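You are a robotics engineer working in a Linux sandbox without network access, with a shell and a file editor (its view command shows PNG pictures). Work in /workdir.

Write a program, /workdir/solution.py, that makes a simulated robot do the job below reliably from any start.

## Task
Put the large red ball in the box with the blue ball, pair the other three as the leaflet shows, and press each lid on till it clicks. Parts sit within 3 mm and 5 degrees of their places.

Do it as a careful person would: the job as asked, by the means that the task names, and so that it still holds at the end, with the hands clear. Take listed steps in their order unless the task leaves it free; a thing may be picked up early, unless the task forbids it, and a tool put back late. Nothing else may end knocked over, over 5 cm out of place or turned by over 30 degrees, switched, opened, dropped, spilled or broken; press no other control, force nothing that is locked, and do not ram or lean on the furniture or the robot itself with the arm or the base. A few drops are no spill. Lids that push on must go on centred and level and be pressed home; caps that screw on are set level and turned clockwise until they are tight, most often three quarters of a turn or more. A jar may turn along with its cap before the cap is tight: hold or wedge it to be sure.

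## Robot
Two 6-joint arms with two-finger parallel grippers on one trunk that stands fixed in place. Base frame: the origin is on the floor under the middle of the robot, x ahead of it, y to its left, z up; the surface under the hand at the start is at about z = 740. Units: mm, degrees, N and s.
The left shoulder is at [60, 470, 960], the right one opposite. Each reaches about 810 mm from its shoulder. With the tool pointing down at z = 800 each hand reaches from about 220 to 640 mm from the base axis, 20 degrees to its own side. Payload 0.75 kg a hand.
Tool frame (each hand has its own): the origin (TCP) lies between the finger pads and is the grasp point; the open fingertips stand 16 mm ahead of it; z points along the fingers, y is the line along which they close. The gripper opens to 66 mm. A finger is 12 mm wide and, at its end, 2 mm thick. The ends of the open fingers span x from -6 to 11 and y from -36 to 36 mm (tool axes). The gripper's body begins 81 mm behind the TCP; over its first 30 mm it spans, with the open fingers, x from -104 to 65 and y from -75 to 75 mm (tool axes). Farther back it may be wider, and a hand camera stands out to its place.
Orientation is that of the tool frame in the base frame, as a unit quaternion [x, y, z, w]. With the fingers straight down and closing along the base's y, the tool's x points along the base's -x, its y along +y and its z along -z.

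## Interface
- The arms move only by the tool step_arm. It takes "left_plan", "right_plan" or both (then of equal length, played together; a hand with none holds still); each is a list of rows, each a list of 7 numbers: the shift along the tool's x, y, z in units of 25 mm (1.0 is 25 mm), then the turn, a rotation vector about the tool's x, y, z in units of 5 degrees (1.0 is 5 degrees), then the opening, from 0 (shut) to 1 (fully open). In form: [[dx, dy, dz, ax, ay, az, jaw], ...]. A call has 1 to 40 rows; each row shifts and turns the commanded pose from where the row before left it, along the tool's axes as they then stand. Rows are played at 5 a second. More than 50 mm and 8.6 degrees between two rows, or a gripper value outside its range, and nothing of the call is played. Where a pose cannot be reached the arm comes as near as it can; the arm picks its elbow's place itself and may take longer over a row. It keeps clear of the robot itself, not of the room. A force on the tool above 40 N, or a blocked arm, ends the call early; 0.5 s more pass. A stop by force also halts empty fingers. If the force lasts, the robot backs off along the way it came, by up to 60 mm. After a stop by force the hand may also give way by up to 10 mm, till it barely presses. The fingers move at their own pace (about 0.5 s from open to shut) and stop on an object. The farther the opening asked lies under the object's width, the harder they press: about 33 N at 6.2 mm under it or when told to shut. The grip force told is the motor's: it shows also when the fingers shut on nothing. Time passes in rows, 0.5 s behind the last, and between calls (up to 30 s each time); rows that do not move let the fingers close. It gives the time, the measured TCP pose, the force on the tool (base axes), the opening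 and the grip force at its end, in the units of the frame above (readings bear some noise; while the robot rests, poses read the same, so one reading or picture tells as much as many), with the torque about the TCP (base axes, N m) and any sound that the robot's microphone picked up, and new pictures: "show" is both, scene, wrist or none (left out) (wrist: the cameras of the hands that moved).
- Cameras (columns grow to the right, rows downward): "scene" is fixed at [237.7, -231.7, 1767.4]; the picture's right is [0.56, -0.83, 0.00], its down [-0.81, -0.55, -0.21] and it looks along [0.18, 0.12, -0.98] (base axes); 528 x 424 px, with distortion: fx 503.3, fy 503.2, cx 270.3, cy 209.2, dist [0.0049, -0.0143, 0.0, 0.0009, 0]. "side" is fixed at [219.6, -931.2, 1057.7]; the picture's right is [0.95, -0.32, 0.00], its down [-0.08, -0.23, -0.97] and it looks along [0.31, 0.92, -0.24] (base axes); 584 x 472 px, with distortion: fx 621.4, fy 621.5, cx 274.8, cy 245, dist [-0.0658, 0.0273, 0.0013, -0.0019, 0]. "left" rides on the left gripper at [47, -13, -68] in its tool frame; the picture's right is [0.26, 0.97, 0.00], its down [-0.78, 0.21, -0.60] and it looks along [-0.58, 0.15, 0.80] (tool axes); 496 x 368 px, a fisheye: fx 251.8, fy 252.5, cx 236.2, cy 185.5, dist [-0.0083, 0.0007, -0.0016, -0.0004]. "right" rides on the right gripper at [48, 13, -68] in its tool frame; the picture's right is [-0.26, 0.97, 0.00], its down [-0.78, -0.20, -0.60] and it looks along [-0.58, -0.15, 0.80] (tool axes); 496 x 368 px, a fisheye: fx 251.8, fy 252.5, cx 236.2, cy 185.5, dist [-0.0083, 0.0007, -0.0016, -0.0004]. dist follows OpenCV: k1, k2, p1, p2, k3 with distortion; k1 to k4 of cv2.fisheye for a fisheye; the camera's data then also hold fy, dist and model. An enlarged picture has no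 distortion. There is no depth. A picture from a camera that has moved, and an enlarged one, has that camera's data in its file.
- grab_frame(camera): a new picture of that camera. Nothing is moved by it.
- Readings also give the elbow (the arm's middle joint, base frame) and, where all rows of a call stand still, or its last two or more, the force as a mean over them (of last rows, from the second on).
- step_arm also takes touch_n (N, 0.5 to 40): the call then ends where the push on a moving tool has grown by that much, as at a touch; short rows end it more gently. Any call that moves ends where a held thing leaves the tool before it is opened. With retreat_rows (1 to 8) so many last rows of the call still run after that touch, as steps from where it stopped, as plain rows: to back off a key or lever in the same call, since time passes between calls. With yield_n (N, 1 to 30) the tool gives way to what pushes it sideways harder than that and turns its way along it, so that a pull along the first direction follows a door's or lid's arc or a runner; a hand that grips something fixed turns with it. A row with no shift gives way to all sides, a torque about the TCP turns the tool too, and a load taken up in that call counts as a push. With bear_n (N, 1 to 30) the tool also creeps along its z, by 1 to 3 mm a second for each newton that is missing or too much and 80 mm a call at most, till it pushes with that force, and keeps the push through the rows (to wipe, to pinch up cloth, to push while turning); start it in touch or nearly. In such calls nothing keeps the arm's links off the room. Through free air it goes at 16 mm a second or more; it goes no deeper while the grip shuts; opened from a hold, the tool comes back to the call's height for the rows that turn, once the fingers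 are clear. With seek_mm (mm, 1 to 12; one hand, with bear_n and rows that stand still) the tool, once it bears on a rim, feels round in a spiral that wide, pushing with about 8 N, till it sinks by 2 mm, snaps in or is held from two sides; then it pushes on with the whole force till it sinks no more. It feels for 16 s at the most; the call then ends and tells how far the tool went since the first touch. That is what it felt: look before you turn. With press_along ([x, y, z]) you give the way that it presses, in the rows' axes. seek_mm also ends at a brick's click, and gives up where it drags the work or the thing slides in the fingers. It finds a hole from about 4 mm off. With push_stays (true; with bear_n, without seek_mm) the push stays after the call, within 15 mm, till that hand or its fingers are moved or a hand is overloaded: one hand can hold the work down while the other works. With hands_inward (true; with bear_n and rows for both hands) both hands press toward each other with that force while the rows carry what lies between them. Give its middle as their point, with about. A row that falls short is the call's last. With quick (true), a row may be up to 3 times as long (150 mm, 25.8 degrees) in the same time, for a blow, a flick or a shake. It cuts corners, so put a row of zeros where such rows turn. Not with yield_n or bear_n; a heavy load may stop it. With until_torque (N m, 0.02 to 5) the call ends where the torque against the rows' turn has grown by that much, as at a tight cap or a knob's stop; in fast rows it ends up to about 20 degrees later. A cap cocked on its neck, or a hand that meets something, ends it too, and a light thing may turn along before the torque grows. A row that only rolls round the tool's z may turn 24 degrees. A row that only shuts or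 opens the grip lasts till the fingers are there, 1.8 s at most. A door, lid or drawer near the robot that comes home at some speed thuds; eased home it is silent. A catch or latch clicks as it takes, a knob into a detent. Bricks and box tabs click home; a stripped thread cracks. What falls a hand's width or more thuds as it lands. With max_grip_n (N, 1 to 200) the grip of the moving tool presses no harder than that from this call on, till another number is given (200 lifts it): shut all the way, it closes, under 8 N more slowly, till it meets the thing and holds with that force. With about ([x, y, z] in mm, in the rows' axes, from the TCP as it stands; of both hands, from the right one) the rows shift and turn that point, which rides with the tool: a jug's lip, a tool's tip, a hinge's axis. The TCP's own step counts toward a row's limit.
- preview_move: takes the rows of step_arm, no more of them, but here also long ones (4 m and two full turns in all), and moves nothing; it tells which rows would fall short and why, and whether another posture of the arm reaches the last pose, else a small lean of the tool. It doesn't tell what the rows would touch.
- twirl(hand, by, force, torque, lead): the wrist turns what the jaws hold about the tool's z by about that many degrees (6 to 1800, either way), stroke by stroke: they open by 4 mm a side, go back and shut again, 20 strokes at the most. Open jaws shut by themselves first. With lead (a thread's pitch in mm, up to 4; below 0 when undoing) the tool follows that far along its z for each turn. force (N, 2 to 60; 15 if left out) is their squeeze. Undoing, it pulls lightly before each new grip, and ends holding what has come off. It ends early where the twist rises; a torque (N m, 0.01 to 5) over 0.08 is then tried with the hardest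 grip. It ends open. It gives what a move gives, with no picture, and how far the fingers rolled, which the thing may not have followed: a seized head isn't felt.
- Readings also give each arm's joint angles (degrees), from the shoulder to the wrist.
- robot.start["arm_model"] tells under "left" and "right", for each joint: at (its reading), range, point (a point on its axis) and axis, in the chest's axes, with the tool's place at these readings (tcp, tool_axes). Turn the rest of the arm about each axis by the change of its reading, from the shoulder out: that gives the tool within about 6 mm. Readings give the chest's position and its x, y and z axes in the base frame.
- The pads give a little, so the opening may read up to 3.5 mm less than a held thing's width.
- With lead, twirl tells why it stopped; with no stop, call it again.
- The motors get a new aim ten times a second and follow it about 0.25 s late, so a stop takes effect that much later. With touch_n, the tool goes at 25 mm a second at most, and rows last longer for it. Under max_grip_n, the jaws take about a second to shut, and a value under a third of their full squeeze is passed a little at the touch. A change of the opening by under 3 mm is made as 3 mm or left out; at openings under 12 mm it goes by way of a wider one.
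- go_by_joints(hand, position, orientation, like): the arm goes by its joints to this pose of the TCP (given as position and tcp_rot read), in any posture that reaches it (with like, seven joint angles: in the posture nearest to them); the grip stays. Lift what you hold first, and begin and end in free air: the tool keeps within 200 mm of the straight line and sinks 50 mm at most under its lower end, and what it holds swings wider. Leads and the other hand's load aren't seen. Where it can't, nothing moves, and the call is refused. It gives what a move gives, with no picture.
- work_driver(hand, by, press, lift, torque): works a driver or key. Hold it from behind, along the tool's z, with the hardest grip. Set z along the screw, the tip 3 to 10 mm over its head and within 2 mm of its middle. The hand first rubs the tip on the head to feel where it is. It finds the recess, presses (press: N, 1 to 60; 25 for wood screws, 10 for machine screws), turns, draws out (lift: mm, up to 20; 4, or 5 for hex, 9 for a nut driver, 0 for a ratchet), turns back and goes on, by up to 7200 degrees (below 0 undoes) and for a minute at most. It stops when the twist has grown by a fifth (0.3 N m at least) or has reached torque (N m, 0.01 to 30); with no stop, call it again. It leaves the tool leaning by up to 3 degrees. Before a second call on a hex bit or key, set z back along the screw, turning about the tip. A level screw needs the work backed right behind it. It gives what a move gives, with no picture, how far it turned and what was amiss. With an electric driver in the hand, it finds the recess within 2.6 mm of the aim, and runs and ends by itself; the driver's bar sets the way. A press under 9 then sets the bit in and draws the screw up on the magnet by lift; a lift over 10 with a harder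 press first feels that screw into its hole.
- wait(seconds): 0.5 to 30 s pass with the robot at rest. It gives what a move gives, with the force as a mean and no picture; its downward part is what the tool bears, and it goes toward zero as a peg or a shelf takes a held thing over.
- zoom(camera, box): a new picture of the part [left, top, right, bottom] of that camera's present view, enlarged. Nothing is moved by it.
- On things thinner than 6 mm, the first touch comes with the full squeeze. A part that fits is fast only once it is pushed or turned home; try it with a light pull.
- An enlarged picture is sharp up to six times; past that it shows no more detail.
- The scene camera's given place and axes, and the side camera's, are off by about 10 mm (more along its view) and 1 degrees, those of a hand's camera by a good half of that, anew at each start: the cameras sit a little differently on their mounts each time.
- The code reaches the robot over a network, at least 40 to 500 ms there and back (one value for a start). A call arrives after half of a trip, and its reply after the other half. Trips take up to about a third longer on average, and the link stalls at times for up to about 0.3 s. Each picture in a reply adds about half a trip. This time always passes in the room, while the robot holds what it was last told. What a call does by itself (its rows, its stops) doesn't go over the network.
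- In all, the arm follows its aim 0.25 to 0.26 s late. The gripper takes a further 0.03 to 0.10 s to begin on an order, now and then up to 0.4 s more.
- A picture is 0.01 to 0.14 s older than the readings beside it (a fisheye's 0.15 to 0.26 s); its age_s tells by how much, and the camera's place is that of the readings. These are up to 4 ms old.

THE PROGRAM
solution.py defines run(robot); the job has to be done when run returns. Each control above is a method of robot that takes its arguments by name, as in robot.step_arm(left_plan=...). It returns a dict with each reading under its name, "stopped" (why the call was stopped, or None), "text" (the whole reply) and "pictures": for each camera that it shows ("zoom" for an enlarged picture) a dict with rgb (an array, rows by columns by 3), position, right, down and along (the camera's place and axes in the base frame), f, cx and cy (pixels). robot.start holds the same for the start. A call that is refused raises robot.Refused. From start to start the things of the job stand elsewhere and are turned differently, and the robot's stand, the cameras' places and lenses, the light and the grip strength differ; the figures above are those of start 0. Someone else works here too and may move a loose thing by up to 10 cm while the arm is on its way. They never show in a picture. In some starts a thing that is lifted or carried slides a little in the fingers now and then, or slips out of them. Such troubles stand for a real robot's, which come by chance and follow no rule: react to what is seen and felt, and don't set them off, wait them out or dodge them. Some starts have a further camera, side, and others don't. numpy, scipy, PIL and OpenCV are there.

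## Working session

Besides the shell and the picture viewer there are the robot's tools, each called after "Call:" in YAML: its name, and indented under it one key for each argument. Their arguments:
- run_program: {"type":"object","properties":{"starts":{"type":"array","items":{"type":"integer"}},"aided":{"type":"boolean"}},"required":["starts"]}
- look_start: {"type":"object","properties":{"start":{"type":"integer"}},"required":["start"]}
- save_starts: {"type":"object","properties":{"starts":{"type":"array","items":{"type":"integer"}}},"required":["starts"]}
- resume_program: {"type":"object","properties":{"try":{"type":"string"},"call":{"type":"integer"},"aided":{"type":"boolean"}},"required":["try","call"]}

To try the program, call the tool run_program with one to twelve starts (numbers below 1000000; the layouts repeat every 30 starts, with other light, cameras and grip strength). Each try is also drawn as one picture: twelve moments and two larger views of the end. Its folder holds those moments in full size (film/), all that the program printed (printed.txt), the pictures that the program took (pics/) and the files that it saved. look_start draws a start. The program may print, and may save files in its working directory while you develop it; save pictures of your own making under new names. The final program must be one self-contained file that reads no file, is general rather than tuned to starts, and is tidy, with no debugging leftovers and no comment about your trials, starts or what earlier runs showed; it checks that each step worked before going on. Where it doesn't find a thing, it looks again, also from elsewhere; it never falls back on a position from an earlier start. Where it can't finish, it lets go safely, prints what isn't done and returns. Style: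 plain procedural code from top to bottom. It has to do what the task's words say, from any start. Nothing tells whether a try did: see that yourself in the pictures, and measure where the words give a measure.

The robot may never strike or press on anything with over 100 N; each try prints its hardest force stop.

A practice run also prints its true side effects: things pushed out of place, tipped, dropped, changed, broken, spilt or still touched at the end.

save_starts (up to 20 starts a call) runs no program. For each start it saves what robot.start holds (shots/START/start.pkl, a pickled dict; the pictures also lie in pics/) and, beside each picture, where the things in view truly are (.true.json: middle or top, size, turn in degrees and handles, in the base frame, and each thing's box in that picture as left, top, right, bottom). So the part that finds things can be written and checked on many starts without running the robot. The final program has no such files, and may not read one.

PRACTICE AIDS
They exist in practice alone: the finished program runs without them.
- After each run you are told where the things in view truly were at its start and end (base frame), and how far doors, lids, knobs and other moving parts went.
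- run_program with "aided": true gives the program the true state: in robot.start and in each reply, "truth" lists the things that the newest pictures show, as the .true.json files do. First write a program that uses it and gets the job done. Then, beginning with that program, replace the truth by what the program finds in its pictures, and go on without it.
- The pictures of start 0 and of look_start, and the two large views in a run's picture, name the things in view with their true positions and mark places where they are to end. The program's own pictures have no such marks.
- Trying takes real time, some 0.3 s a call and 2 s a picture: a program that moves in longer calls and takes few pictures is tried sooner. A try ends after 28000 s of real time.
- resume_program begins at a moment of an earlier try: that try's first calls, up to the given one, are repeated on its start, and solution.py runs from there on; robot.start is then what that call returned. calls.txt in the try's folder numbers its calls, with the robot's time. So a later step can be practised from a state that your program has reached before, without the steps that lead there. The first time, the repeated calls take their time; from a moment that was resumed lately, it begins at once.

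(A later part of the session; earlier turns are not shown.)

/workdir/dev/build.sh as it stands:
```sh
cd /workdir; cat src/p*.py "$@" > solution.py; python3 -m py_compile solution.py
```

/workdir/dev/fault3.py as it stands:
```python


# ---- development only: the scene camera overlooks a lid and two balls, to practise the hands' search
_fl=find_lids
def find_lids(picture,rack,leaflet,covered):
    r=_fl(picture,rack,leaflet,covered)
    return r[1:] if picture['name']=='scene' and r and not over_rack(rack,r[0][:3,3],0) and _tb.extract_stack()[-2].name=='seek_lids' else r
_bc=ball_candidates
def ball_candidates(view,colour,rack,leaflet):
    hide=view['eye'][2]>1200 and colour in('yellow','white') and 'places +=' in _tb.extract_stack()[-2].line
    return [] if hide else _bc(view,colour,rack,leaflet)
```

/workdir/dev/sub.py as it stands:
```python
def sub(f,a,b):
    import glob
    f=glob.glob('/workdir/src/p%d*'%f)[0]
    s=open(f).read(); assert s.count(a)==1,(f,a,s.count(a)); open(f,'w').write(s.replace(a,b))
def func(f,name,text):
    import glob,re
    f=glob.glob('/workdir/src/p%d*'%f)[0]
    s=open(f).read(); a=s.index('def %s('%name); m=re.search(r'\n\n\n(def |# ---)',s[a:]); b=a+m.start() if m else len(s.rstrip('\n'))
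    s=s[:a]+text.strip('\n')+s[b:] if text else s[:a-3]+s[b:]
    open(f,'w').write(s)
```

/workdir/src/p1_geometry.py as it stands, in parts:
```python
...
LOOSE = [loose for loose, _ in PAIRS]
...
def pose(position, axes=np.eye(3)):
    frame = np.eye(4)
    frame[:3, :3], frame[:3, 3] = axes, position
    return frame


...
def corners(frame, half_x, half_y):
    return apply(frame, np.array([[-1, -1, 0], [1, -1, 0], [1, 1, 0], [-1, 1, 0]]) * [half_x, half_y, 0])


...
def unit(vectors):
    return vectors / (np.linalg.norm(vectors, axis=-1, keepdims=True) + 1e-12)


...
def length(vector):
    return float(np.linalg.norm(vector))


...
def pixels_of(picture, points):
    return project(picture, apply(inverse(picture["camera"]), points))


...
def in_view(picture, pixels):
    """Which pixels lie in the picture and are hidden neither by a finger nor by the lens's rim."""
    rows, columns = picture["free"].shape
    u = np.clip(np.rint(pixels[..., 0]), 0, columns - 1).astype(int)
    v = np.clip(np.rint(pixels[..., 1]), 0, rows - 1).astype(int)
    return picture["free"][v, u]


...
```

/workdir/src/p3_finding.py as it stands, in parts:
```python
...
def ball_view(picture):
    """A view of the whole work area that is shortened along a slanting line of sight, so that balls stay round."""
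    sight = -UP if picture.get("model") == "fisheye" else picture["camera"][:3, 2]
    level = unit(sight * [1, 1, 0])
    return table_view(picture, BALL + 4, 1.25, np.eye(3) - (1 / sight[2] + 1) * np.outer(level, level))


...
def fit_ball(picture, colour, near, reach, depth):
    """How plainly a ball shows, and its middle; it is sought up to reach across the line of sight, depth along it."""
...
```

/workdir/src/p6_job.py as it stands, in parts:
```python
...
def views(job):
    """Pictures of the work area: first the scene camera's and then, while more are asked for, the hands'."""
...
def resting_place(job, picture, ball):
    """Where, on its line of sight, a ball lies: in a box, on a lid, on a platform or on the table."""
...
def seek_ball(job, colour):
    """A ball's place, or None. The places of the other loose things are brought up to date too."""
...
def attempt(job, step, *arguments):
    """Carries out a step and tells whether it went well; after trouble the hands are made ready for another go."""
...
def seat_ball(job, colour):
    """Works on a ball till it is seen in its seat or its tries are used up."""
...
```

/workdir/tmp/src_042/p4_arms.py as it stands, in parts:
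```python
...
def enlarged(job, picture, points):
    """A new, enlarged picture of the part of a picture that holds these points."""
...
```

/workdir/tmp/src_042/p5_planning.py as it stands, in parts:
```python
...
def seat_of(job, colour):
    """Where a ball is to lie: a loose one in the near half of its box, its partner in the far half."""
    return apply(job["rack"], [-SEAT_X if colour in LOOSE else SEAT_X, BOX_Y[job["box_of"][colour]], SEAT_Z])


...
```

```bash
cd /workdir && cat > tmp/e.py <<'EOF'
import sys; sys.path.insert(0,'dev')
from sub import *
func(6,'seek_ball','''def seek_ball(job, colour, in_vain):
    """A ball's place, or None. The places of the other loose things are brought up to date too.

    At a place that the hand has gone to twice in vain, only a plain ball counts.
    """
    seat = seat_of(job, colour)
    for picture in views(job):
        view = ball_view(picture)
        if picture["name"] == "scene":
            job["lids"] = find_lids(picture, job["rack"], job["leaflet"], job["covered"])
            job["balls"] = {other: place for other in LOOSE if other != colour
                            for place in ball_candidates(view, other, job["rack"], job["leaflet"])[:1]}
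        looks_in = picture["name"] == "scene" or unit(view["eye"] - seat)[2] > 0.7
        places = [seat] if looks_in and in_view(picture, pixels_of(picture, seat)) else []
        if colour in LOOSE:
            places += ball_candidates(view, colour, job["rack"], job["leaflet"])
        best = (0.0, None)
        for place in places:
            plainness, ball = fit_ball(enlarged(job, picture, corners(pose(place), 30, 30)), colour, place, 8, 2)
            ball = resting_place(job, picture, ball)
            if plainness > 0.55:
                best = (plainness, ball)
                break
            if sum(length(ball - other) < 8 for other in in_vain) < 2:
                best = max(best, (plainness, ball), key=first)
        if best[0] > 0.3:
            job["balls"][colour] = best[1]
            return best[1]
    return None
''')
func(6,'seat_ball','''def seat_ball(job, colour):
    """Works on a ball till it is seen in its seat or its tries are used up."""
    in_vain = []
    while True:
        ball = seek_ball(job, colour, in_vain)
        miss = np.inf if ball is None else length(ball - seat_of(job, colour))
        job["in_place"][colour] = miss < 3
        if ball is None or miss < 1.6 or job["tried"].count(colour) >= 10:
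            return
        job["tried"].append(colour)
        in_vain = [] if attempt(job, roll_ball if miss < 10 else carry_ball, colour) else in_vain + [ball]
''')
EOF
python tmp/e.py; grep -n "seek_ball" dev/hook.py; sed -n 28,66p src/p6*
```

```text
56:_wrap('seek_ball',lambda r,b,job,c:note('SEEK',c,None if r is None else (r.round(),r-seat_of(job,c))))
        place = on_level(picture, pixel, TABLE + size[2] + BALL)
        if (np.abs(apply(inverse(frame), place)[:2]) < size[:2]).all():
            return place
    return on_level(picture, pixel, TABLE + BALL)


def seek_ball(job, colour, in_vain):
    """A ball's place, or None. The places of the other loose things are brought up to date too.

    At a place that the hand has gone to twice in vain, only a plain ball counts.
    """
    seat = seat_of(job, colour)
    for picture in views(job):
        view = ball_view(picture)
        if picture["name"] == "scene":
            job["lids"] = find_lids(picture, job["rack"], job["leaflet"], job["covered"])
            job["balls"] = {other: place for other in LOOSE if other != colour
                            for place in ball_candidates(view, other, job["rack"], job["leaflet"])[:1]}
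        looks_in = picture["name"] == "scene" or unit(view["eye"] - seat)[2] > 0.7
        places = [seat] if looks_in and in_view(picture, pixels_of(picture, seat)) else []
        if colour in LOOSE:
            places += ball_candidates(view, colour, job["rack"], job["leaflet"])
        best = (0.0, None)
        for place in places:
            plainness, ball = fit_ball(enlarged(job, picture, corners(pose(place), 30, 30)), colour, place, 8, 2)
            ball = resting_place(job, picture, ball)
            if plainness > 0.55:
                best = (plainness, ball)
                break
            if sum(length(ball - other) < 8 for other in in_vain) < 2:
                best = max(best, (plainness, ball), key=first)
        if best[0] > 0.3:
            job["balls"][colour] = best[1]
            return best[1]
    return None


def seek_lids(job):
    """Finds the lids that are not pressed on yet."""
```

```bash
cd /workdir && sed -i "s/_wrap('seek_ball',lambda r,b,job,c:/_wrap('seek_ball',lambda r,b,job,c,iv:/" dev/hook.py && sh dev/build.sh dev/hook.py dev/fault3.py && python -c "import solution" && echo ok
```

```text
ok
```

Call:
run_program:
  starts: [557,561,568,572]
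  aided: true

```text
start 557: the program ran to its end; ended at 1290 s after 470 calls; force stops 0; side effects: none; picture: runs/044_start557/film.png
truly, at the start (base frame, mm): sample box middle [485.0, 80.0, 759.0], turned -90.0 degrees; large ball middle [502.0, 80.0, 763.0], turned -90.0 degrees; sample box middle [485.0, 0.0, 759.0], turned -90.0 degrees; large ball middle [502.0, 0.0, 763.0], turned -90.0 degrees; sample box middle [485.0, -80.0, 759.0], turned -90.0 degrees; large ball middle [502.0, -80.0, 763.0], turned -90.0 degrees; sample box middle [485.0, -160.0, 759.0], turned -90.0 degrees; large ball middle [502.0, -160.0, 763.0], turned -90.0 degrees; large ball middle [591.0, -185.0, 751.0], turned -156.0 degrees; large ball middle [373.0, 221.0, 751.0], turned 133.0 degrees; large ball middle [302.0, 260.0, 751.0], turned 177.0 degrees; large ball middle [565.0, 75.0, 751.0], turned -48.0 degrees; box lid middle [578.0, -30.0, 749.0], turned -159.0 degrees; box lid middle [332.0, -74.0, 749.0], turned 12.0 degrees; box lid middle [379.0, -252.0, 749.0], turned 3.0 degrees; box lid middle [610.0, -321.0, 749.0], turned -110.0 degrees
truly, at the end (base frame, mm): sample box middle [485.0, 80.0, 759.0], turned -90.0 degrees; large ball middle [501.0, 81.0, 763.0], turned -90.0 degrees; sample box middle [485.0, 0.0, 759.0], turned -90.0 degrees; large ball middle [501.0, -1.0, 763.0], turned -90.0 degrees; sample box middle [485.0, -80.0, 759.0], turned -90.0 degrees; large ball middle [502.0, -80.0, 763.0], turned -90.0 degrees; sample box middle [485.0, -160.0, 759.0], turned -90.0 degrees; large ball middle [501.0, -160.0, 763.0], turned -90.0 degrees; large ball middle [467.0, 81.0, 763.0], turned 63.0 degrees; large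 ball middle [468.0, -1.0, 763.0], turned -81.0 degrees; large ball middle [469.0, -80.0, 763.0], turned -33.0 degrees; large ball middle [468.0, -161.0, 763.0], turned -62.0 degrees; box lid middle [484.0, 81.0, 773.0], turned -90.0 degrees; box lid middle [485.0, 0.0, 773.0], turned -90.0 degrees; box lid middle [485.0, -160.0, 772.0], turned 90.0 degrees; box lid middle [486.0, -79.0, 773.0], turned 90.0 degrees

start 561: the program ran to its end; ended at 1092 s after 393 calls; force stops 0; side effects: none; picture: runs/044_start561/film.png
truly, at the start (base frame, mm): sample box middle [485.0, 130.0, 759.0], turned -90.0 degrees; large ball middle [502.0, 130.0, 763.0], turned -90.0 degrees; sample box middle [485.0, 50.0, 759.0], turned -90.0 degrees; large ball middle [502.0, 50.0, 763.0], turned -90.0 degrees; sample box middle [485.0, -30.0, 759.0], turned -90.0 degrees; large ball middle [502.0, -30.0, 763.0], turned -90.0 degrees; sample box middle [485.0, -110.0, 759.0], turned -90.0 degrees; large ball middle [502.0, -110.0, 763.0], turned -90.0 degrees; large ball middle [261.0, -25.0, 751.0], turned -113.0 degrees; large ball middle [572.0, 56.0, 751.0], turned -148.0 degrees; large ball middle [279.0, 55.0, 757.0], turned -16.0 degrees; large ball middle [470.0, 271.0, 751.0], turned -49.0 degrees; box lid middle [352.0, -37.0, 749.0], turned -80.0 degrees; box lid middle [319.0, -124.0, 749.0], turned 63.0 degrees; box lid middle [638.0, -175.0, 749.0], turned 168.0 degrees; box lid middle [304.0, -233.0, 749.0], turned -43.0 degrees
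truly, at the end (base frame, mm): sample box middle [485.0, 130.0, 759.0], turned -90.0 degrees; large ball middle [501.0, 131.0, 763.0], turned -90.0 degrees; sample box middle [485.0, 50.0, 759.0], turned -90.0 degrees; large ball middle [501.0, 50.0, 763.0], turned -90.0 degrees; sample box middle [485.0, -30.0, 759.0], turned -90.0 degrees; large ball middle [502.0, -30.0, 763.0], turned -90.0 degrees; sample box middle [485.0, -110.0, 759.0], turned -90.0 degrees; large ball middle [502.0, -110.0, 763.0], turned -90.0 degrees; large ball middle [467.0, 131.0, 763.0], turned -80.0 degrees; large ball middle [468.0, 50.0, 763.0], turned -162.0 degrees; large ball middle [469.0, -29.0, 763.0], turned -30.0 degrees; large ball middle [470.0, -110.0, 763.0], turned 87.0 degrees; box lid middle [485.0, 130.0, 773.0], turned -90.0 degrees; box lid middle [485.0, -110.0, 772.0], turned -90.0 degrees; box lid middle [485.0, 50.0, 772.0], turned -90.0 degrees; box lid middle [485.0, -30.0, 772.0], turned 90.0 degrees

start 568: the program ran to its end; ended at 1197 s after 474 calls; force stops 0; side effects: none; picture: runs/044_start568/film.png
truly, at the start (base frame, mm): sample box middle [485.0, 30.0, 759.0], turned -90.0 degrees; large ball middle [501.0, 30.0, 763.0], turned -90.0 degrees; sample box middle [485.0, -50.0, 759.0], turned -90.0 degrees; large ball middle [502.0, -50.0, 763.0], turned -90.0 degrees; sample box middle [485.0, -130.0, 759.0], turned -90.0 degrees; large ball middle [502.0, -130.0, 763.0], turned -90.0 degrees; sample box middle [485.0, -210.0, 759.0], turned -90.0 degrees; large ball middle [502.0, -210.0, 763.0], turned -90.0 degrees; large ball middle [558.0, -316.0, 751.0], turned -70.0 degrees; large ball middle [422.0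, 104.0, 751.0], turned 4.0 degrees; large ball middle [325.0, 94.0, 757.0], turned 24.0 degrees; large ball middle [345.0, 243.0, 751.0], turned 31.0 degrees; box lid middle [330.0, -132.0, 749.0], turned 26.0 degrees; box lid middle [331.0, -243.0, 749.0], turned -105.0 degrees; box lid middle [305.0, -319.0, 749.0], turned 87.0 degrees; box lid middle [404.0, -356.0, 749.0], turned -20.0 degrees
truly, at the end (base frame, mm): sample box middle [485.0, 30.0, 759.0], turned -90.0 degrees; large ball middle [501.0, 30.0, 763.0], turned -90.0 degrees; sample box middle [485.0, -50.0, 759.0], turned -90.0 degrees; large ball middle [501.0, -50.0, 763.0], turned -90.0 degrees; sample box middle [485.0, -130.0, 759.0], turned -90.0 degrees; large ball middle [501.0, -130.0, 763.0], turned -90.0 degrees; sample box middle [485.0, -210.0, 759.0], turned -90.0 degrees; large ball middle [501.0, -210.0, 763.0], turned -90.0 degrees; large ball middle [469.0, 30.0, 763.0], turned 137.0 degrees; large ball middle [468.0, -51.0, 763.0], turned 167.0 degrees; large ball middle [468.0, -130.0, 763.0], turned -97.0 degrees; large ball middle [468.0, -210.0, 763.0], turned -175.0 degrees; box lid middle [485.0, 30.0, 773.0], turned -90.0 degrees; box lid middle [485.0, -210.0, 772.0], turned -90.0 degrees; box lid middle [485.0, -50.0, 772.0], turned -90.0 degrees; box lid middle [485.0, -130.0, 772.0], turned -90.0 degrees

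start 572: the program ran to its end; ended at 1070 s after 395 calls; force stops 0; side effects: none; picture: runs/044_start572/film.png
truly, at the start (base frame, mm): sample box middle [485.0, 230.0, 759.0], turned -90.0 degrees; large ball middle [502.0, 230.0, 763.0], turned -90.0 degrees; sample box middle [485.0, 150.0, 759.0], turned -90.0 degrees; large ball middle [502.0, 150.0, 763.0], turned -90.0 degrees; sample box middle [485.0, 70.0, 759.0], turned -90.0 degrees; large ball middle [502.0, 70.0, 763.0], turned -90.0 degrees; sample box middle [485.0, -10.0, 759.0], turned -90.0 degrees; large ball middle [502.0, -10.0, 763.0], turned -90.0 degrees; large ball middle [601.0, 136.0, 751.0], turned 173.0 degrees; large ball middle [456.0, 318.0, 751.0], turned 45.0 degrees; large ball middle [310.0, 66.0, 751.0], turned -170.0 degrees; large ball middle [297.0, -34.0, 751.0], turned -11.0 degrees; box lid middle [508.0, -143.0, 749.0], turned -99.0 degrees; box lid middle [371.0, 15.0, 749.0], turned -9.0 degrees; box lid middle [322.0, -145.0, 749.0], turned -24.0 degrees; box lid middle [421.0, -109.0, 749.0], turned 176.0 degrees
truly, at the end (base frame, mm): sample box middle [485.0, 230.0, 759.0], turned -90.0 degrees; large ball middle [501.0, 230.0, 763.0], turned -90.0 degrees; sample box middle [485.0, 150.0, 759.0], turned -90.0 degrees; large ball middle [502.0, 150.0, 763.0], turned -90.0 degrees; sample box middle [485.0, 70.0, 759.0], turned -90.0 degrees; large ball middle [501.0, 70.0, 763.0], turned -90.0 degrees; sample box middle [485.0, -10.0, 759.0], turned -90.0 degrees; large ball middle [501.0, -10.0, 763.0], turned -90.0 degrees; large ball middle [468.0, 231.0, 763.0], turned 135.0 degrees; large ball middle [469.0,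 150.0, 763.0], turned -101.0 degrees; large ball middle [469.0, 71.0, 763.0], turned -17.0 degrees; large ball middle [468.0, -11.0, 763.0], turned 136.0 degrees; box lid middle [485.0, -10.0, 772.0], turned -90.0 degrees; box lid middle [484.0, 231.0, 773.0], turned -90.0 degrees; box lid middle [485.0, 70.0, 772.0], turned 90.0 degrees; box lid middle [485.0, 150.0, 772.0], turned -90.0 degrees
```

```bash
cd /workdir && cat runs/044_*/printed.txt; cp -r src tmp/src_044 && sh dev/build.sh && wc -l solution.py && awk 'length>120' solution.py | wc -l; python -m pyflakes solution.py 2>&1 | head; grep -n -i "truth\|open(\|pickle\|imwrite\|debug\|trial\|start [0-9]\|earlier" solution.py; cat src/p1*
```

```text
1761 solution.py
0
python3.13: No module named pyflakes
"""Pairs the loose balls with those in the sample boxes and presses the four lids on."""
import cv2
import numpy as np
from scipy.optimize import linear_sum_assignment
from scipy.spatial.transform import Rotation

# The leaflet's steps in their order: (loose ball, the boxed ball that it joins).
PAIRS = (("red", "blue"), ("yellow", "green"), ("white", "orange"), ("pink", "black"))
LOOSE = [loose for loose, _ in PAIRS]
HANDS = ("left", "right")
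SIDE = {"left": 1, "right": -1}

# Sizes in mm. Heights on the rack are counted from the table.
TABLE = 740.0
BALL = 11.0
BOX_Y = (120.0, 40.0, -40.0, -120.0)
SEAT_X, SEAT_Z = 16.5, 23.0
SHOULDER_Z, RIM_Z = 22.0, 30.0
LID = np.array([37.0, 24.0, 9.4])
PLATE_X, PLATE = -12.7, np.array([62.2, 165.0, 8.0])
TAB_AT, TAB = ((-2.0, 176.0, 0.0), (-2.0, -176.0, 0.0)), np.array([12.0, 12.0, 6.0])
BOARD = np.array([40.0, 102.0, 6.0])
LEAFLET_HALF, LEAFLET_DEPTH, LEAFLET_SLOPE = 212.0, 320.0, 60.0
UP = np.array([0.0, 0.0, 1.0])

# The arms: widest opening, the frame between the fingertips, and figures for the six joints in degrees.
OPEN = 66.0
TIPS = np.array([[1, 0, 0, 3.3], [0, 1, 0, 0], [0, 0, 1, 16], [0, 0, 0, 1]])
KINK = np.array([0, 11.25, -11.25, 0, 0, 0])
GIVE = np.array([0.3, 0.22, 0.3, 0.7, 0.7, 0.7])
SAG = np.array([0, -0.14, -0.2, -0.7, -0.7, 0])
DRAG = np.array([0.22, 0.15, 0.15, 0.15, 0.15, 0.4])
DRAG_PER_LOAD = np.array([0, 0.08, 0.09, 0.1, 0.1, 0])
SCATTER = np.array([0.07, 0.13, 0.2, 0.12, 0.2, 0.16])
LEAST_STEP = np.array([0.025, 0.03, 0.06, 0.1, 0.1, 0.2])
AIM_LIMITS = np.array([[-170, -80, 8, -173, 1, -174], [170, 80.8, 160, 173, 125, 174]])
PLAN_LIMITS = np.array([[-150, -50, 14, -115, 8, -169], [150, 80, 150, 115, 118, 169]])
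PLAN_EASE = np.array([20, 8, 25, 30, 15, 15])

# Planning: the fingertips' height on their way, and the cost of a pose that is at a limit.
CARRY_Z = TABLE + 62
BALL_OPENING, BALL_DEPTH, LID_OPENING = 33.0, 4.5, 58.0
BALL_LEAVE, LID_LEAVE, LID_CAUGHT = 14.0, 12.5, 7.0
AT_LIMIT, DETOUR = 10.0, 2.5

# Tints under white light, each scaled to its largest channel.
TABLE_TINT = np.array([1.0, 0.915, 0.76])
TINTS = {"red": (1, 0.17, 0.15), "yellow": (1, 0.84, 0.2), "white": (1, 0.99, 0.97), "pink": (1, 0.61, 0.76),
         "blue": (0.17, 0.41, 1), "green": (0.16, 1, 0.4), "orange": (1, 0.5, 0.24), "black": (1, 1, 1)}


# ---------------------------------------------------------------- poses

def turn(vector):
    return Rotation.from_rotvec(vector, degrees=True).as_matrix()


def turn_of(matrix):
    return Rotation.from_matrix(matrix).as_rotvec(degrees=True)


def about_y(angle):
    c, s = np.cos(np.radians(angle)), np.sin(np.radians(angle))
    return np.array([[c, 0, s], [0, 1, 0], [-s, 0, c]])


def about_z(angle):
    c, s = np.cos(np.radians(angle)), np.sin(np.radians(angle))
    return np.array([[c, -s, 0], [s, c, 0], [0, 0, 1]])


def pose(position, axes=np.eye(3)):
    frame = np.eye(4)
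    frame[:3, :3], frame[:3, 3] = axes, position
    return frame


def inverse(frame):
    return pose(-frame[:3, 3] @ frame[:3, :3], frame[:3, :3].T)


def apply(frame, points):
    return np.asarray(points, float) @ frame[:3, :3].T + frame[:3, 3]


def raised(frame, height):
    return pose(height * UP) @ frame


def corners(frame, half_x, half_y):
    return apply(frame, np.array([[-1, -1, 0], [1, -1, 0], [1, 1, 0], [-1, 1, 0]]) * [half_x, half_y, 0])


def nudge(step, centre):
    """The motion that turns by step[3:] about centre and shifts by step[:3]."""
    axes = turn(step[3:])
    return pose(centre - axes @ centre + step[:3], axes)


def gap(frame, other):
    """Shift and turn that lead from other to frame."""
    return np.r_[frame[:3, 3] - other[:3, 3], turn_of(frame[:3, :3] @ other[:3, :3].T)]


def heading(frame):
    return np.degrees(np.arctan2(frame[1, 0], frame[0, 0]))


def unit(vectors):
    return vectors / (np.linalg.norm(vectors, axis=-1, keepdims=True) + 1e-12)


def first(pair):
    return pair[0]


def length(vector):
    return float(np.linalg.norm(vector))


# ---------------------------------------------------------------- cameras

def told_camera(picture):
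    axes = np.array([picture["right"], picture["down"], picture["along"]]).T
    return pose(picture["position"], Rotation.from_matrix(axes).as_matrix())


def project(picture, points):
    """Pixels of points that are given in the camera's frame."""
    x, y, z = points[..., 0], points[..., 1], points[..., 2]
    if picture.get("model") == "fisheye":
        k = picture["dist"]
        radius = np.hypot(x, y) + 1e-9
        angle = np.arctan2(radius, z)
        a2 = np.minimum(angle * angle, 2.5)
        scale = angle * (1 + a2 * (k[0] + a2 * (k[1] + a2 * (k[2] + a2 * k[3])))) / radius
        x, y = x * scale, y * scale
    else:
        z = np.maximum(z, 1.0)
        x, y = x / z, y / z
        if picture.get("dist") is not None:
            k1, k2, p1, p2, k3 = picture["dist"]
            r2 = np.minimum(x * x + y * y, 1.0)
            gain = 1 + r2 * (k1 + r2 * (k2 + r2 * k3))
            x, y = (x * gain + 2 * p1 * x * y + p2 * (r2 + 2 * x * x),
                    y * gain + 2 * p2 * x * y + p1 * (r2 + 2 * y * y))
    return np.stack([picture["cx"] + picture["f"] * x,
                     picture["cy"] + picture.get("fy", picture["f"]) * y], -1)


def rays(picture, pixels):
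    """Unit directions in the camera's frame for pixels."""
    focal = np.array([picture["f"], picture.get("fy", picture["f"])])
    pixels = np.asarray(pixels, float)
    flat = (pixels - [picture["cx"], picture["cy"]]) / focal
    for _ in range(6):
        if picture.get("model") == "fisheye":
            angle = np.linalg.norm(flat, axis=-1, keepdims=True)
            ray = np.concatenate([unit(flat) * np.sin(angle), np.cos(angle)], -1)
        else:
            ray = unit(np.concatenate([flat, np.ones_like(flat[..., :1])], -1))
        flat = flat + (pixels - project(picture, 1000 * ray)) / focal
    return ray


def pixels_of(picture, points):
    return project(picture, apply(inverse(picture["camera"]), points))


def on_level(picture, pixels, height):
    """Where the rays of these pixels meet a level plane."""
    camera = picture["camera"]
    ray = rays(picture, pixels) @ camera[:3, :3].T
    return camera[:3, 3] + ray * ((height - camera[2, 3]) / np.minimum(ray[..., 2:], -1e-3))


def sample(image, pixels):
    """Interpolated values of an image at pixels."""
    flat = np.asarray(pixels, np.float32).reshape(-1, 1, 2)
    parts = [cv2.remap(image, flat[i:i + 30000], None, cv2.INTER_LINEAR, borderMode=cv2.BORDER_REPLICATE)
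             for i in range(0, len(flat), 30000)]
    return np.concatenate(parts or [np.zeros(0)]).reshape(np.shape(pixels)[:-1] + image.shape[2:])


def in_view(picture, pixels):
    """Which pixels lie in the picture and are hidden neither by a finger nor by the lens's rim."""
    rows, columns = picture["free"].shape
    u = np.clip(np.rint(pixels[..., 0]), 0, columns - 1).astype(int)
    v = np.clip(np.rint(pixels[..., 1]), 0, rows - 1).astype(int)
    return picture["free"][v, u]


def disc(radius):
    return cv2.getStructuringElement(cv2.MORPH_ELLIPSE, (2 * int(radius) + 1,) * 2)


def prepared(picture, balance=1.0):
    """Adds the layers that edges are sought in: brightness, warmth, and lack of the lids' tinge."""
    picture = dict(picture)
    rgb = cv2.GaussianBlur(np.asarray(picture["rgb"] * balance, np.float32), (0, 0), 0.6)
    rgb /= np.percentile(rgb.mean(2), 85) + 1e-6
    free = np.zeros(rgb.shape[:2], bool)
    free[3:-3, 3:-3] = True
    if picture.get("model") == "fisheye":
        v, u = np.indices(free.shape)
        free &= np.hypot(u - picture["cx"], v - picture["cy"]) < 1.05 * picture["f"]
    picture.update(colour=rgb, layers=np.dstack([rgb.mean(2), 3 * warmth(rgb), -7 * tinge(rgb)]), free=free,
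                   camera=told_camera(picture), balance=balance)
    return picture


def warmth(rgb):
    return (rgb[..., 0] - 0.5 * (rgb[..., 1] + rgb[..., 2])) / (rgb.mean(-1) + 0.1)


def tinge(rgb):
    """The green tinge of the clear lids; tan and grey things have none."""
    return rgb @ np.float32([-0.72, 1.04, -0.32]) / (np.maximum(rgb.mean(-1), 0.5) + 0.1)
```

```bash
cd /workdir && cat src/p4*
```

```text
# ---------------------------------------------------------------- the arms' model

def new_arm(start, hand):
    """What is known of an arm. Its "errors" are: base shift, joint offsets, tool shift and tool lean."""
    model = start["arm_model"][hand]
    shoulder, elbow, wrist = np.array(model["point"])[[1, 3, 5]]
    arm = dict(hand=hand, shoulder=shoulder + start["chest position"], upper=length(elbow - shoulder),
               fore=length(wrist - elbow), palm=length(model["tcp"] - wrist), errors=np.zeros(14), sightings=[],
               lags=[[] for _ in range(6)], opening=OPEN, lost=False, failed=[])
    take_readings(arm, start)
    arm["aim"] = arm["tcp"]
    arm["mount"] = inverse(arm["tcp"] @ TIPS) @ told_camera(start["pictures"][hand])
    eye = np.array(start["pictures"]["scene"]["position"])
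    arm["aside"] = min(range(0, 81, 20), key=lambda swing: hidden_share(arm, swing, eye) + swing / 2000)
    return arm


def forward(arm, joints):
    waist = about_z(joints[0])
    forearm = waist @ about_y(joints[1] + joints[2])
    axes = forearm @ about_z(joints[3]) @ about_y(joints[4]) @ about_z(joints[5])
    elbow = arm["shoulder"] + arm["upper"] * (waist @ about_y(joints[1]))[:, 2]
    return pose(elbow + arm["fore"] * forearm[:, 2] + arm["palm"] * axes[:, 2], axes)


def backward(arm, tcp):
    """Joint angles for a TCP pose; the elbow comes out straight where the pose is too far."""
    wrist = tcp[:3, 3] - arm["palm"] * tcp[:3, 2] - arm["shoulder"]
    upper, fore = arm["upper"], arm["fore"]
    bend = np.arccos(np.clip((wrist @ wrist - upper ** 2 - fore ** 2) / (2 * upper * fore), -1, 1))
    lift = np.arccos(wrist[2] / length(wrist)) - np.arctan2(fore * np.sin(bend), upper + fore * np.cos(bend))
    joints = np.degrees([np.arctan2(wrist[1], wrist[0]), lift, bend])
    rest = (about_z(joints[0]) @ about_y(joints[1] + joints[2])).T @ tcp[:3, :3]
    return np.r_[joints, np.degrees([np.arctan2(rest[1, 2], rest[0, 2]), np.arccos(np.clip(rest[2, 2], -1, 1)),
                                     np.arctan2(rest[2, 1], -rest[2, 0])])]


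def tool_error(errors):
    return pose(errors[9:12], turn([errors[12], errors[13], 0])) @ TIPS


def tips_at(arm, joints):
    """The true frame between the fingertips at these joint readings."""
    errors = arm["errors"]
    return pose(errors[:3]) @ forward(arm, joints + errors[3:9]) @ tool_error(errors)


def joints_for(arm, tips):
    errors = arm["errors"]
    return backward(arm, pose(-errors[:3]) @ tips @ inverse(tool_error(errors))) - errors[3:9]


def tips_now(arm):
    return tips_at(arm, arm["joints"])


def joint_effects(arm, joints, point):
    """How a point that rides with the tool shifts for a degree of each joint."""
    here = apply(forward(arm, joints), point)
    return np.array([apply(forward(arm, joints + 0.01 * step), point) - here for step in np.eye(6)]).T / 0.01


def take_readings(arm, reply):
    """Keeps an arm's readings; the finely read position refines the coarsely read joint angles."""
    hand = arm["hand"]
    sign = -SIDE[hand]
    joints = np.array(reply[hand + "_joint angles"])[[0, 1, 3, 4, 5, 6]] * [sign, 1, 1, sign, 1, sign] + KINK
    miss = reply[hand + "_position"] - forward(arm, joints)[:3, 3]
    arm["joints"] = joints + np.linalg.pinv(joint_effects(arm, joints, np.zeros(3))) @ miss
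    arm["tcp"] = forward(arm, arm["joints"])
    arm["width"] = reply[hand + "_gripper_width"]
    arm["force"] = np.array(reply.get(hand + "_mean force", reply[hand + "_ft_force"]))


def learn_errors(arm):
    """Fits the arm's errors to all the true poses that its camera has taken from the rack."""
    sightings = arm["sightings"][:6] + arm["sightings"][6:][-24:]
    doubt = np.array([15, 15, 4, 1.5, 1.2, 1.5, 2.5, 2.5, 2.5, 2, 2, 2, 0.4, 0.4])

    def misses(errors):
        base, tool = pose(errors[:3]), tool_error(errors)
        return np.concatenate([errors / doubt] + [
            weight @ gap(base @ forward(arm, joints + errors[3:9]) @ tool, tips) for joints, tips, weight in sightings])

    for _ in range(3):
        miss = misses(arm["errors"])
        jacobian = np.array([misses(arm["errors"] + 0.01 * step) - miss for step in np.eye(14)]).T / 0.01
        trust = np.ones(len(miss))
        for _ in range(4):
            step = np.linalg.lstsq(jacobian * trust[:, None], -miss * trust, rcond=None)[0]
            trust[14:] = (1 + ((miss + jacobian @ step)[14:] / 3) ** 2) ** -0.5
        arm["errors"] = arm["errors"] + step
        if np.abs(step).max() < 0.5:
            break


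def loads(arm, joints):
    """Roughly what each joint bears of the arm's weight, in N m."""
    waist, tcp = about_z(joints[0]), forward(arm, joints)
    forearm = waist @ about_y(joints[1] + joints[2]) @ about_z(joints[3])
    wrist = np.cross(UP, 0.7 * tcp[:3, 2])
    elbow = wrist + np.cross(UP, 3.45 * forearm[:, 2])
    return np.array([0, elbow @ waist[:, 1] + 6.3 * np.sin(np.radians(joints[1])), elbow @ waist[:, 1],
                     wrist @ forearm[:, 2], wrist @ forearm[:, 1], 0])


def lag_limits(arm, joints):
    """By how much each joint's aim must lead for the joint to slide down (row 0) or up (row 1).

    The joints sag and stick. The estimate is a regression on the lags that this arm has shown so far.
    """
    load = loads(arm, joints)
    limits = np.zeros((2, 6))
    for j in range(6):
        rows = np.array([[*joints, load[j], way, 0] for way in (-1, 1)] + arm["lags"][j][-50:])
        where, borne, way, lag = rows[:, :6], rows[:, 6], rows[:, 7], rows[:, 8]
        usual = SAG[j] * borne + way * (DRAG[j] + DRAG_PER_LOAD[j] * np.abs(borne))
        terms = np.c_[0.15 + 0 * way, 0.4 * SAG[j] * borne, 0.4 * (usual - SAG[j] * borne)]
        apart = ((where[:, None, :5] - where[None, :, :5]) ** 2).sum(2)
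        kin = terms @ terms.T / SCATTER[j] ** 2 + 0.2 * np.exp(-apart / 500) * (1 + (way[:, None] == way))
        limits[:, j] = usual[:2] + kin[:2, 2:] @ np.linalg.solve(kin[2:, 2:] + np.eye(len(rows) - 2), (lag - usual)[2:])
    return limits


# ---------------------------------------------------------------- moving

def play(job, arm, aims, **options):
    """Sends the arm through commanded TCP poses, and keeps its readings and the sounds that were heard.

    The arm takes shifts to a tenth of a mm and turns to a hundredth of a degree; each row makes up for the last.
    """
    for begin in range(0, len(aims), 40):
        rows, last = [], arm["aim"]
        for aim in aims[begin:begin + 40]:
            step = inverse(last) @ aim
            shift, angles = step[:3, 3].round(1), turn_of(step[:3, :3]).round(2)
            rows.append([*(shift / 25).tolist(), *(angles / 5).tolist(), float(np.clip(arm["opening"] / OPEN, 0, 1))])
            last = last @ pose(shift, turn(angles))
        reply = job["robot"].step_arm(**{arm["hand"] + "_plan": rows}, **options)
        arm["aim"] = last
        take_readings(arm, reply)
        job["clicks"] += "snap" in reply["text"] or "click" in reply["text"]
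        if reply["stopped"] or "out of reach" in reply["text"]:
            arm["aim"], arm["lost"] = arm["tcp"], True
            raise RuntimeError(f"{arm['hand']} arm: {reply['stopped'] or 'out of reach'}")


def follow(job, arm, path):
    """Takes the joints along a path, with the aim leading each one by its friction, and ends without strain."""
    start, path = arm["joints"], np.array(path)
    early, last = lag_limits(arm, start), lag_limits(arm, path[-1])
    way, aims = np.zeros(6), []
    moving = np.abs(path - start).max(0) > LEAST_STEP
    for i, change in enumerate(np.diff(path, axis=0, prepend=[start])):
        way = np.where(moving & (np.abs(change) > 1e-4), np.sign(change), way)
        limits = early + (last - early) * (i + 1) / len(path)
        aims.append(path[i] + limits.mean(0) + way * (limits[1] - limits[0]) / 2)
    aims += [aims[-1]] * 3 + [path[-1] + last.mean(0)]
    aims = np.clip(aims, AIM_LIMITS[0], AIM_LIMITS[1])
    play(job, arm, [forward(arm, aim) for aim in aims])
    load = loads(arm, arm["joints"])
    lag = aims[-2] - path[-1] + np.clip(path[-1] - arm["joints"], -4 * SCATTER, 4 * SCATTER)
    slid = (way * (arm["joints"] - np.vstack([start, path[:-1]]))).max(0)
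    for j in np.flatnonzero((slid > 3 * LEAST_STEP) | (way * (path[-1] - arm["joints"]) > 2 * LEAST_STEP)):
        arm["lags"][j].append([*arm["joints"], load[j], way[j], lag[j]])


def holds_lid(arm):
    return arm["opening"] == 0 and arm["width"] > 3 * BALL


def hand_axes(lean, spin):
    """Tool axes whose z has the level part lean, turned by spin from the usual way round."""
    sine = min(length(lean), 0.999)
    axis = unit(np.array([lean[1], -lean[0], 0.0]))
    return turn(axis * np.degrees(np.arcsin(sine))) @ about_z(spin) @ about_y(180)


def spin_of(tips):
    return -heading(hand_axes(tips[:2, 2], 0).T @ tips[:3, :3])


def straight_path(arm, start, goal, step):
    """Frames on the straight way of the fingertips; the wrist rolls as its joint allows, and a held lid stays level."""
    a, b = joints_for(arm, start), joints_for(arm, goal)
    spin, roughly = spin_of(start), (b[0] - a[0]) - (b[5] - a[5])
    roll = (spin_of(goal) - spin - roughly + 180) % 360 - 180 + roughly
    swing = roll * holds_lid(arm)
    shift, lean = goal[:3, 3] - start[:3, 3], about_z(-swing) @ goal[:3, 2] - start[:3, 2]
    count = int(1.3 * max(length(shift) / step, (abs(roll) + 80 * length(lean)) / 6.5)) + 2
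    parts = np.arange(1, count + 1) / count
    parts = parts - 0.3 * np.sin(2 * np.pi * parts) / (2 * np.pi)
    return [pose(start[:3, 3] + s * shift,
                 hand_axes((about_z(s * swing) @ (start[:3, 2] + s * lean))[:2], spin + s * roll)) for s in parts]


def move(job, arm, goals, step):
    """Moves the fingertips straight from one goal to the next, by about step mm a row."""
    frames = [tips_now(arm)]
    for goal in goals:
        frames += straight_path(arm, frames[-1], goal, step)
    follow(job, arm, [joints_for(arm, frame) for frame in frames[1:]])


def settle(job, arm, goal, tolerance, floor=-np.inf):
    """Moves to a goal nearby, and corrects till the readings are within the tolerance of it or under the floor."""
    for tries in range(24):
        now = tips_now(arm)
        miss = gap(goal, now) / (1 + max(tries - 8, 0) / 12)
        there = length(miss[:2]) < tolerance and abs(miss[2]) < 1.6 and length(miss[3:]) < 0.5 + tolerance
        if there or now[2, 3] < floor:
            return
        if tries > 3 and length(miss[:3]) > 10:
            break
        move(job, arm, [goal], 2)
    raise RuntimeError(f"{arm['hand']} hand: it does not get to its place")


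def touch_down(job, arm, goal):
    """A short, slow move; it may end in touch, so that it tells nothing of the joints' lags."""
    lags = [list(shown) for shown in arm["lags"]]
    follow(job, arm, np.linspace(arm["joints"], joints_for(arm, goal), 8)[1:])
    arm["lags"] = lags


def push_down(job, arm, joints, force):
    """Strains the soft joints so that the fingertips, if held at these joint angles, push straight down."""
    strain = GIVE * -joint_effects(arm, joints, TIPS[:3, 3])[2] * np.degrees(force) / 1000
    limits = lag_limits(arm, joints)
    aim = joints + strain + limits.mean(0) + np.clip(strain / 0.2, -1, 1) * (limits[1] - limits[0]) / 2
    aims = np.clip(np.linspace(backward(arm, arm["aim"]), aim, 7), AIM_LIMITS[0], AIM_LIMITS[1])
    play(job, arm, [forward(arm, aim) for aim in [*aims[1:], aims[-1]]])


def set_fingers(job, arm, opening, **options):
    arm["opening"] = opening
    play(job, arm, [arm["aim"]] * 6, **options)


def take_up_aim(job, arm):
    """Makes the commanded pose known, at the start and after a stop. The hand has to be in free air."""
    aim = forward(arm, arm["joints"] + lag_limits(arm, arm["joints"]).mean(0))
    reply = job["robot"].go_by_joints(hand=arm["hand"], position=aim[:3, 3].tolist(),
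                                      orientation=Rotation.from_matrix(aim[:3, :3]).as_quat().tolist())
    arm["aim"], arm["lost"] = aim, False
    take_readings(arm, reply)


def parking_place(arm, swing):
    side = SIDE[arm["hand"]]
    return arm["shoulder"] * [1, 1, 0] + about_z(side * swing) @ [320, 70 * side, TABLE + 170]


def hidden_share(arm, swing, eye):
    """How much of the work area a parked arm hides from the eye."""
    tips = parking_place(arm, swing)
    joints = joints_for(arm, pose(tips, hand_axes([0, 0], 0)))
    elbow = arm["shoulder"] + arm["upper"] * (about_z(joints[0]) @ about_y(joints[1]))[:, 2]
    wrist = tips + arm["palm"] * UP
    area = np.mgrid[260:661:25, -360:361:30, TABLE:TABLE + 1].reshape(3, -1).T
    links = ((arm["shoulder"], elbow, 55), (elbow, wrist, 55), (wrist, tips + 100 * UP, 105))
    return np.any([hidden_by_ball(area, eye, centre, radius)
                   for start, end, radius in links for centre in np.linspace(start, end, 8)], 0).mean()


def park(job, arm, swing=0):
    """Takes a hand out to its side, clear of the other arm; with a swing, the arm turns that much farther out."""
    now = tips_now(arm)
    if length(now[:3, 3] - parking_place(arm, swing)) > 60:
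        axes = hand_axes([0, 0], np.clip(arm["joints"][0] - arm["joints"][5], -75, 75))
        goals = [pose(parking_place(arm, angle), axes) for angle in sorted({0, swing})]
        move(job, arm, [raised(now, max(TABLE + 80 - now[2, 3], 0))] + goals, 35)


def clear_view(job):
    """Gets both arms out of the scene camera's view."""
    for arm in job["arms"].values():
        park(job, arm, arm["aside"])


def choose_arm(job, arm):
    """Gets the other arm out of this one's way, and this one back to the front if it has turned out."""
    for other in job["arms"].values():
        if (other is arm) == (abs(tips_now(other)[1, 3]) > 590):
            park(job, other)


# ---------------------------------------------------------------- looking

def scene_picture(job):
    picture = prepared(job["robot"].grab_frame(camera="scene")["pictures"]["scene"], job["balance"])
    return dict(picture, camera=job["scene"], name="scene")


def enlarged(job, picture, points):
    """A new, enlarged picture of the part of a picture that holds these points."""
    size = np.array(picture["free"].shape[::-1])
    pixels = pixels_of(picture, points)
    span = size * np.clip((np.ptp(pixels, axis=0) / size).max(), 1 / 6, 1)
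    corner = np.clip((pixels.min(0) + pixels.max(0) - span) / 2, 0, size - span)
    reply = job["robot"].zoom(camera=picture["name"], box=[int(value) for value in (*corner, *(corner + span))])
    return dict(prepared(reply["pictures"]["zoom"], picture["balance"]), camera=picture["camera"])


def raw_hand_picture(job, arm):
    return job["robot"].grab_frame(camera=arm["hand"])["pictures"][arm["hand"]]


def hand_picture(job, arm):
    """A picture of the hand's camera, with the fingers masked and the camera's true pose as the model has it."""
    picture = prepared(raw_hand_picture(job, arm), arm["balance"])
    picture.update(camera=tips_now(arm) @ arm["mount"], name=arm["hand"])
    fingers = np.zeros(picture["free"].shape, np.uint8)
    for side in (-1, 1):
        for back in range(0, 80, 4):
            points = np.vstack([finger_section(arm["width"], back + more, side) for more in (0, 4)])
            pixels = project(picture, apply(inverse(arm["mount"]), points))
            cv2.fillConvexPoly(fingers, cv2.convexHull(np.rint(pixels).astype(np.int32)), 1)
    picture["free"] &= cv2.dilate(fingers, disc(4)) == 0
    return picture


def find_mount(job, arm):
    """Finds where the camera sits on the hand, from the outline of the fingers."""
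    picture = prepared(raw_hand_picture(job, arm))
    edges = finger_edges(arm["width"])
    fit = fit_model(picture, inverse(picture["camera"]) @ arm["tcp"] @ TIPS, lambda eye: edges, (0, 0, 0),
                    (5, 5, 6, 0.3, 0.3, 0.3), 0.97)
    arm["mount"], arm["balance"] = inverse(fit["seen"]), colour_balance(picture)
    return fit["share"] > 0.8


def sight_rack(job, arm, picture):
    """Takes the camera's true pose from the rack in the picture, and learns the arm's errors from it."""
    rack, tips = job["rack"], tips_now(arm)
    known = len(arm["sightings"]) >= 5
    centre, spread = apply(inverse(rack), tips[:3, 3]), np.array([3, 3, 3, 1, 1, 1]) * (0.7 if known else 3.5)
    fit = fit_model(picture, inverse(picture["camera"]) @ rack, lambda eye: rack_edges(eye, job["covered"]),
                    centre, spread, 0.5 if known else 0.9)
    if not arm["sightings"]:
        fit = best_along_row(picture, fit, centre, spread)
    if fit["share"] < (0.28 if known else 0.45) or fit["count"] < 120:
        return False
    picture["camera"] = rack @ inverse(fit["seen"])
    axes = np.kron(np.eye(2), rack[:3, :3])
    doubt = 4 * axes @ fit["doubt"] @ axes.T + np.diag([0.25, 0.25, 0.25, 0.08, 0.08, 0.08]) ** 2
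    arm["sightings"].append((arm["joints"], picture["camera"] @ inverse(arm["mount"]),
                             np.linalg.inv(np.linalg.cholesky(doubt))))
    learn_errors(arm)
    return True


def rack_picture(job, arm):
    """A picture of the hand's camera whose pose is taken from the rack in it."""
    picture = hand_picture(job, arm)
    if not sight_rack(job, arm, picture):
        raise RuntimeError(f"{arm['hand']} hand: its camera does not find the rack")
    return picture


def calibrate(job, arm):
    """Looks at the rack from several poses, to learn how the true hand differs from its readings."""
    side, rack = SIDE[arm["hand"]], job["rack"][:3, 3]
    middle = np.array([min(rack[0] - 50, 460), side * max(side * rack[1] + 60, 30), TABLE])
    outward = unit(middle[:2] - arm["shoulder"][:2])
    views = ((190, 0.3 * outward, 0), (130, (0.45, 0), 20 * side), (100, (0.1, -0.45 * side), -50 * side),
             (130, 0.25 * outward, -100 * side), (110, (0.5, 0), -170 * side), (90, 0.3 * outward, -170 * side))
    mounted = False
    for _ in range(2):
        for height, lean, spin in views:
            move(job, arm, [pose(middle + height * UP, hand_axes(lean, spin))], 30)
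            mounted = mounted or find_mount(job, arm)
            if mounted:
                sight_rack(job, arm, hand_picture(job, arm))
        if len(arm["sightings"]) >= 5:
            return
    raise RuntimeError(f"the {arm['hand']} hand's camera does not find the rack")
```

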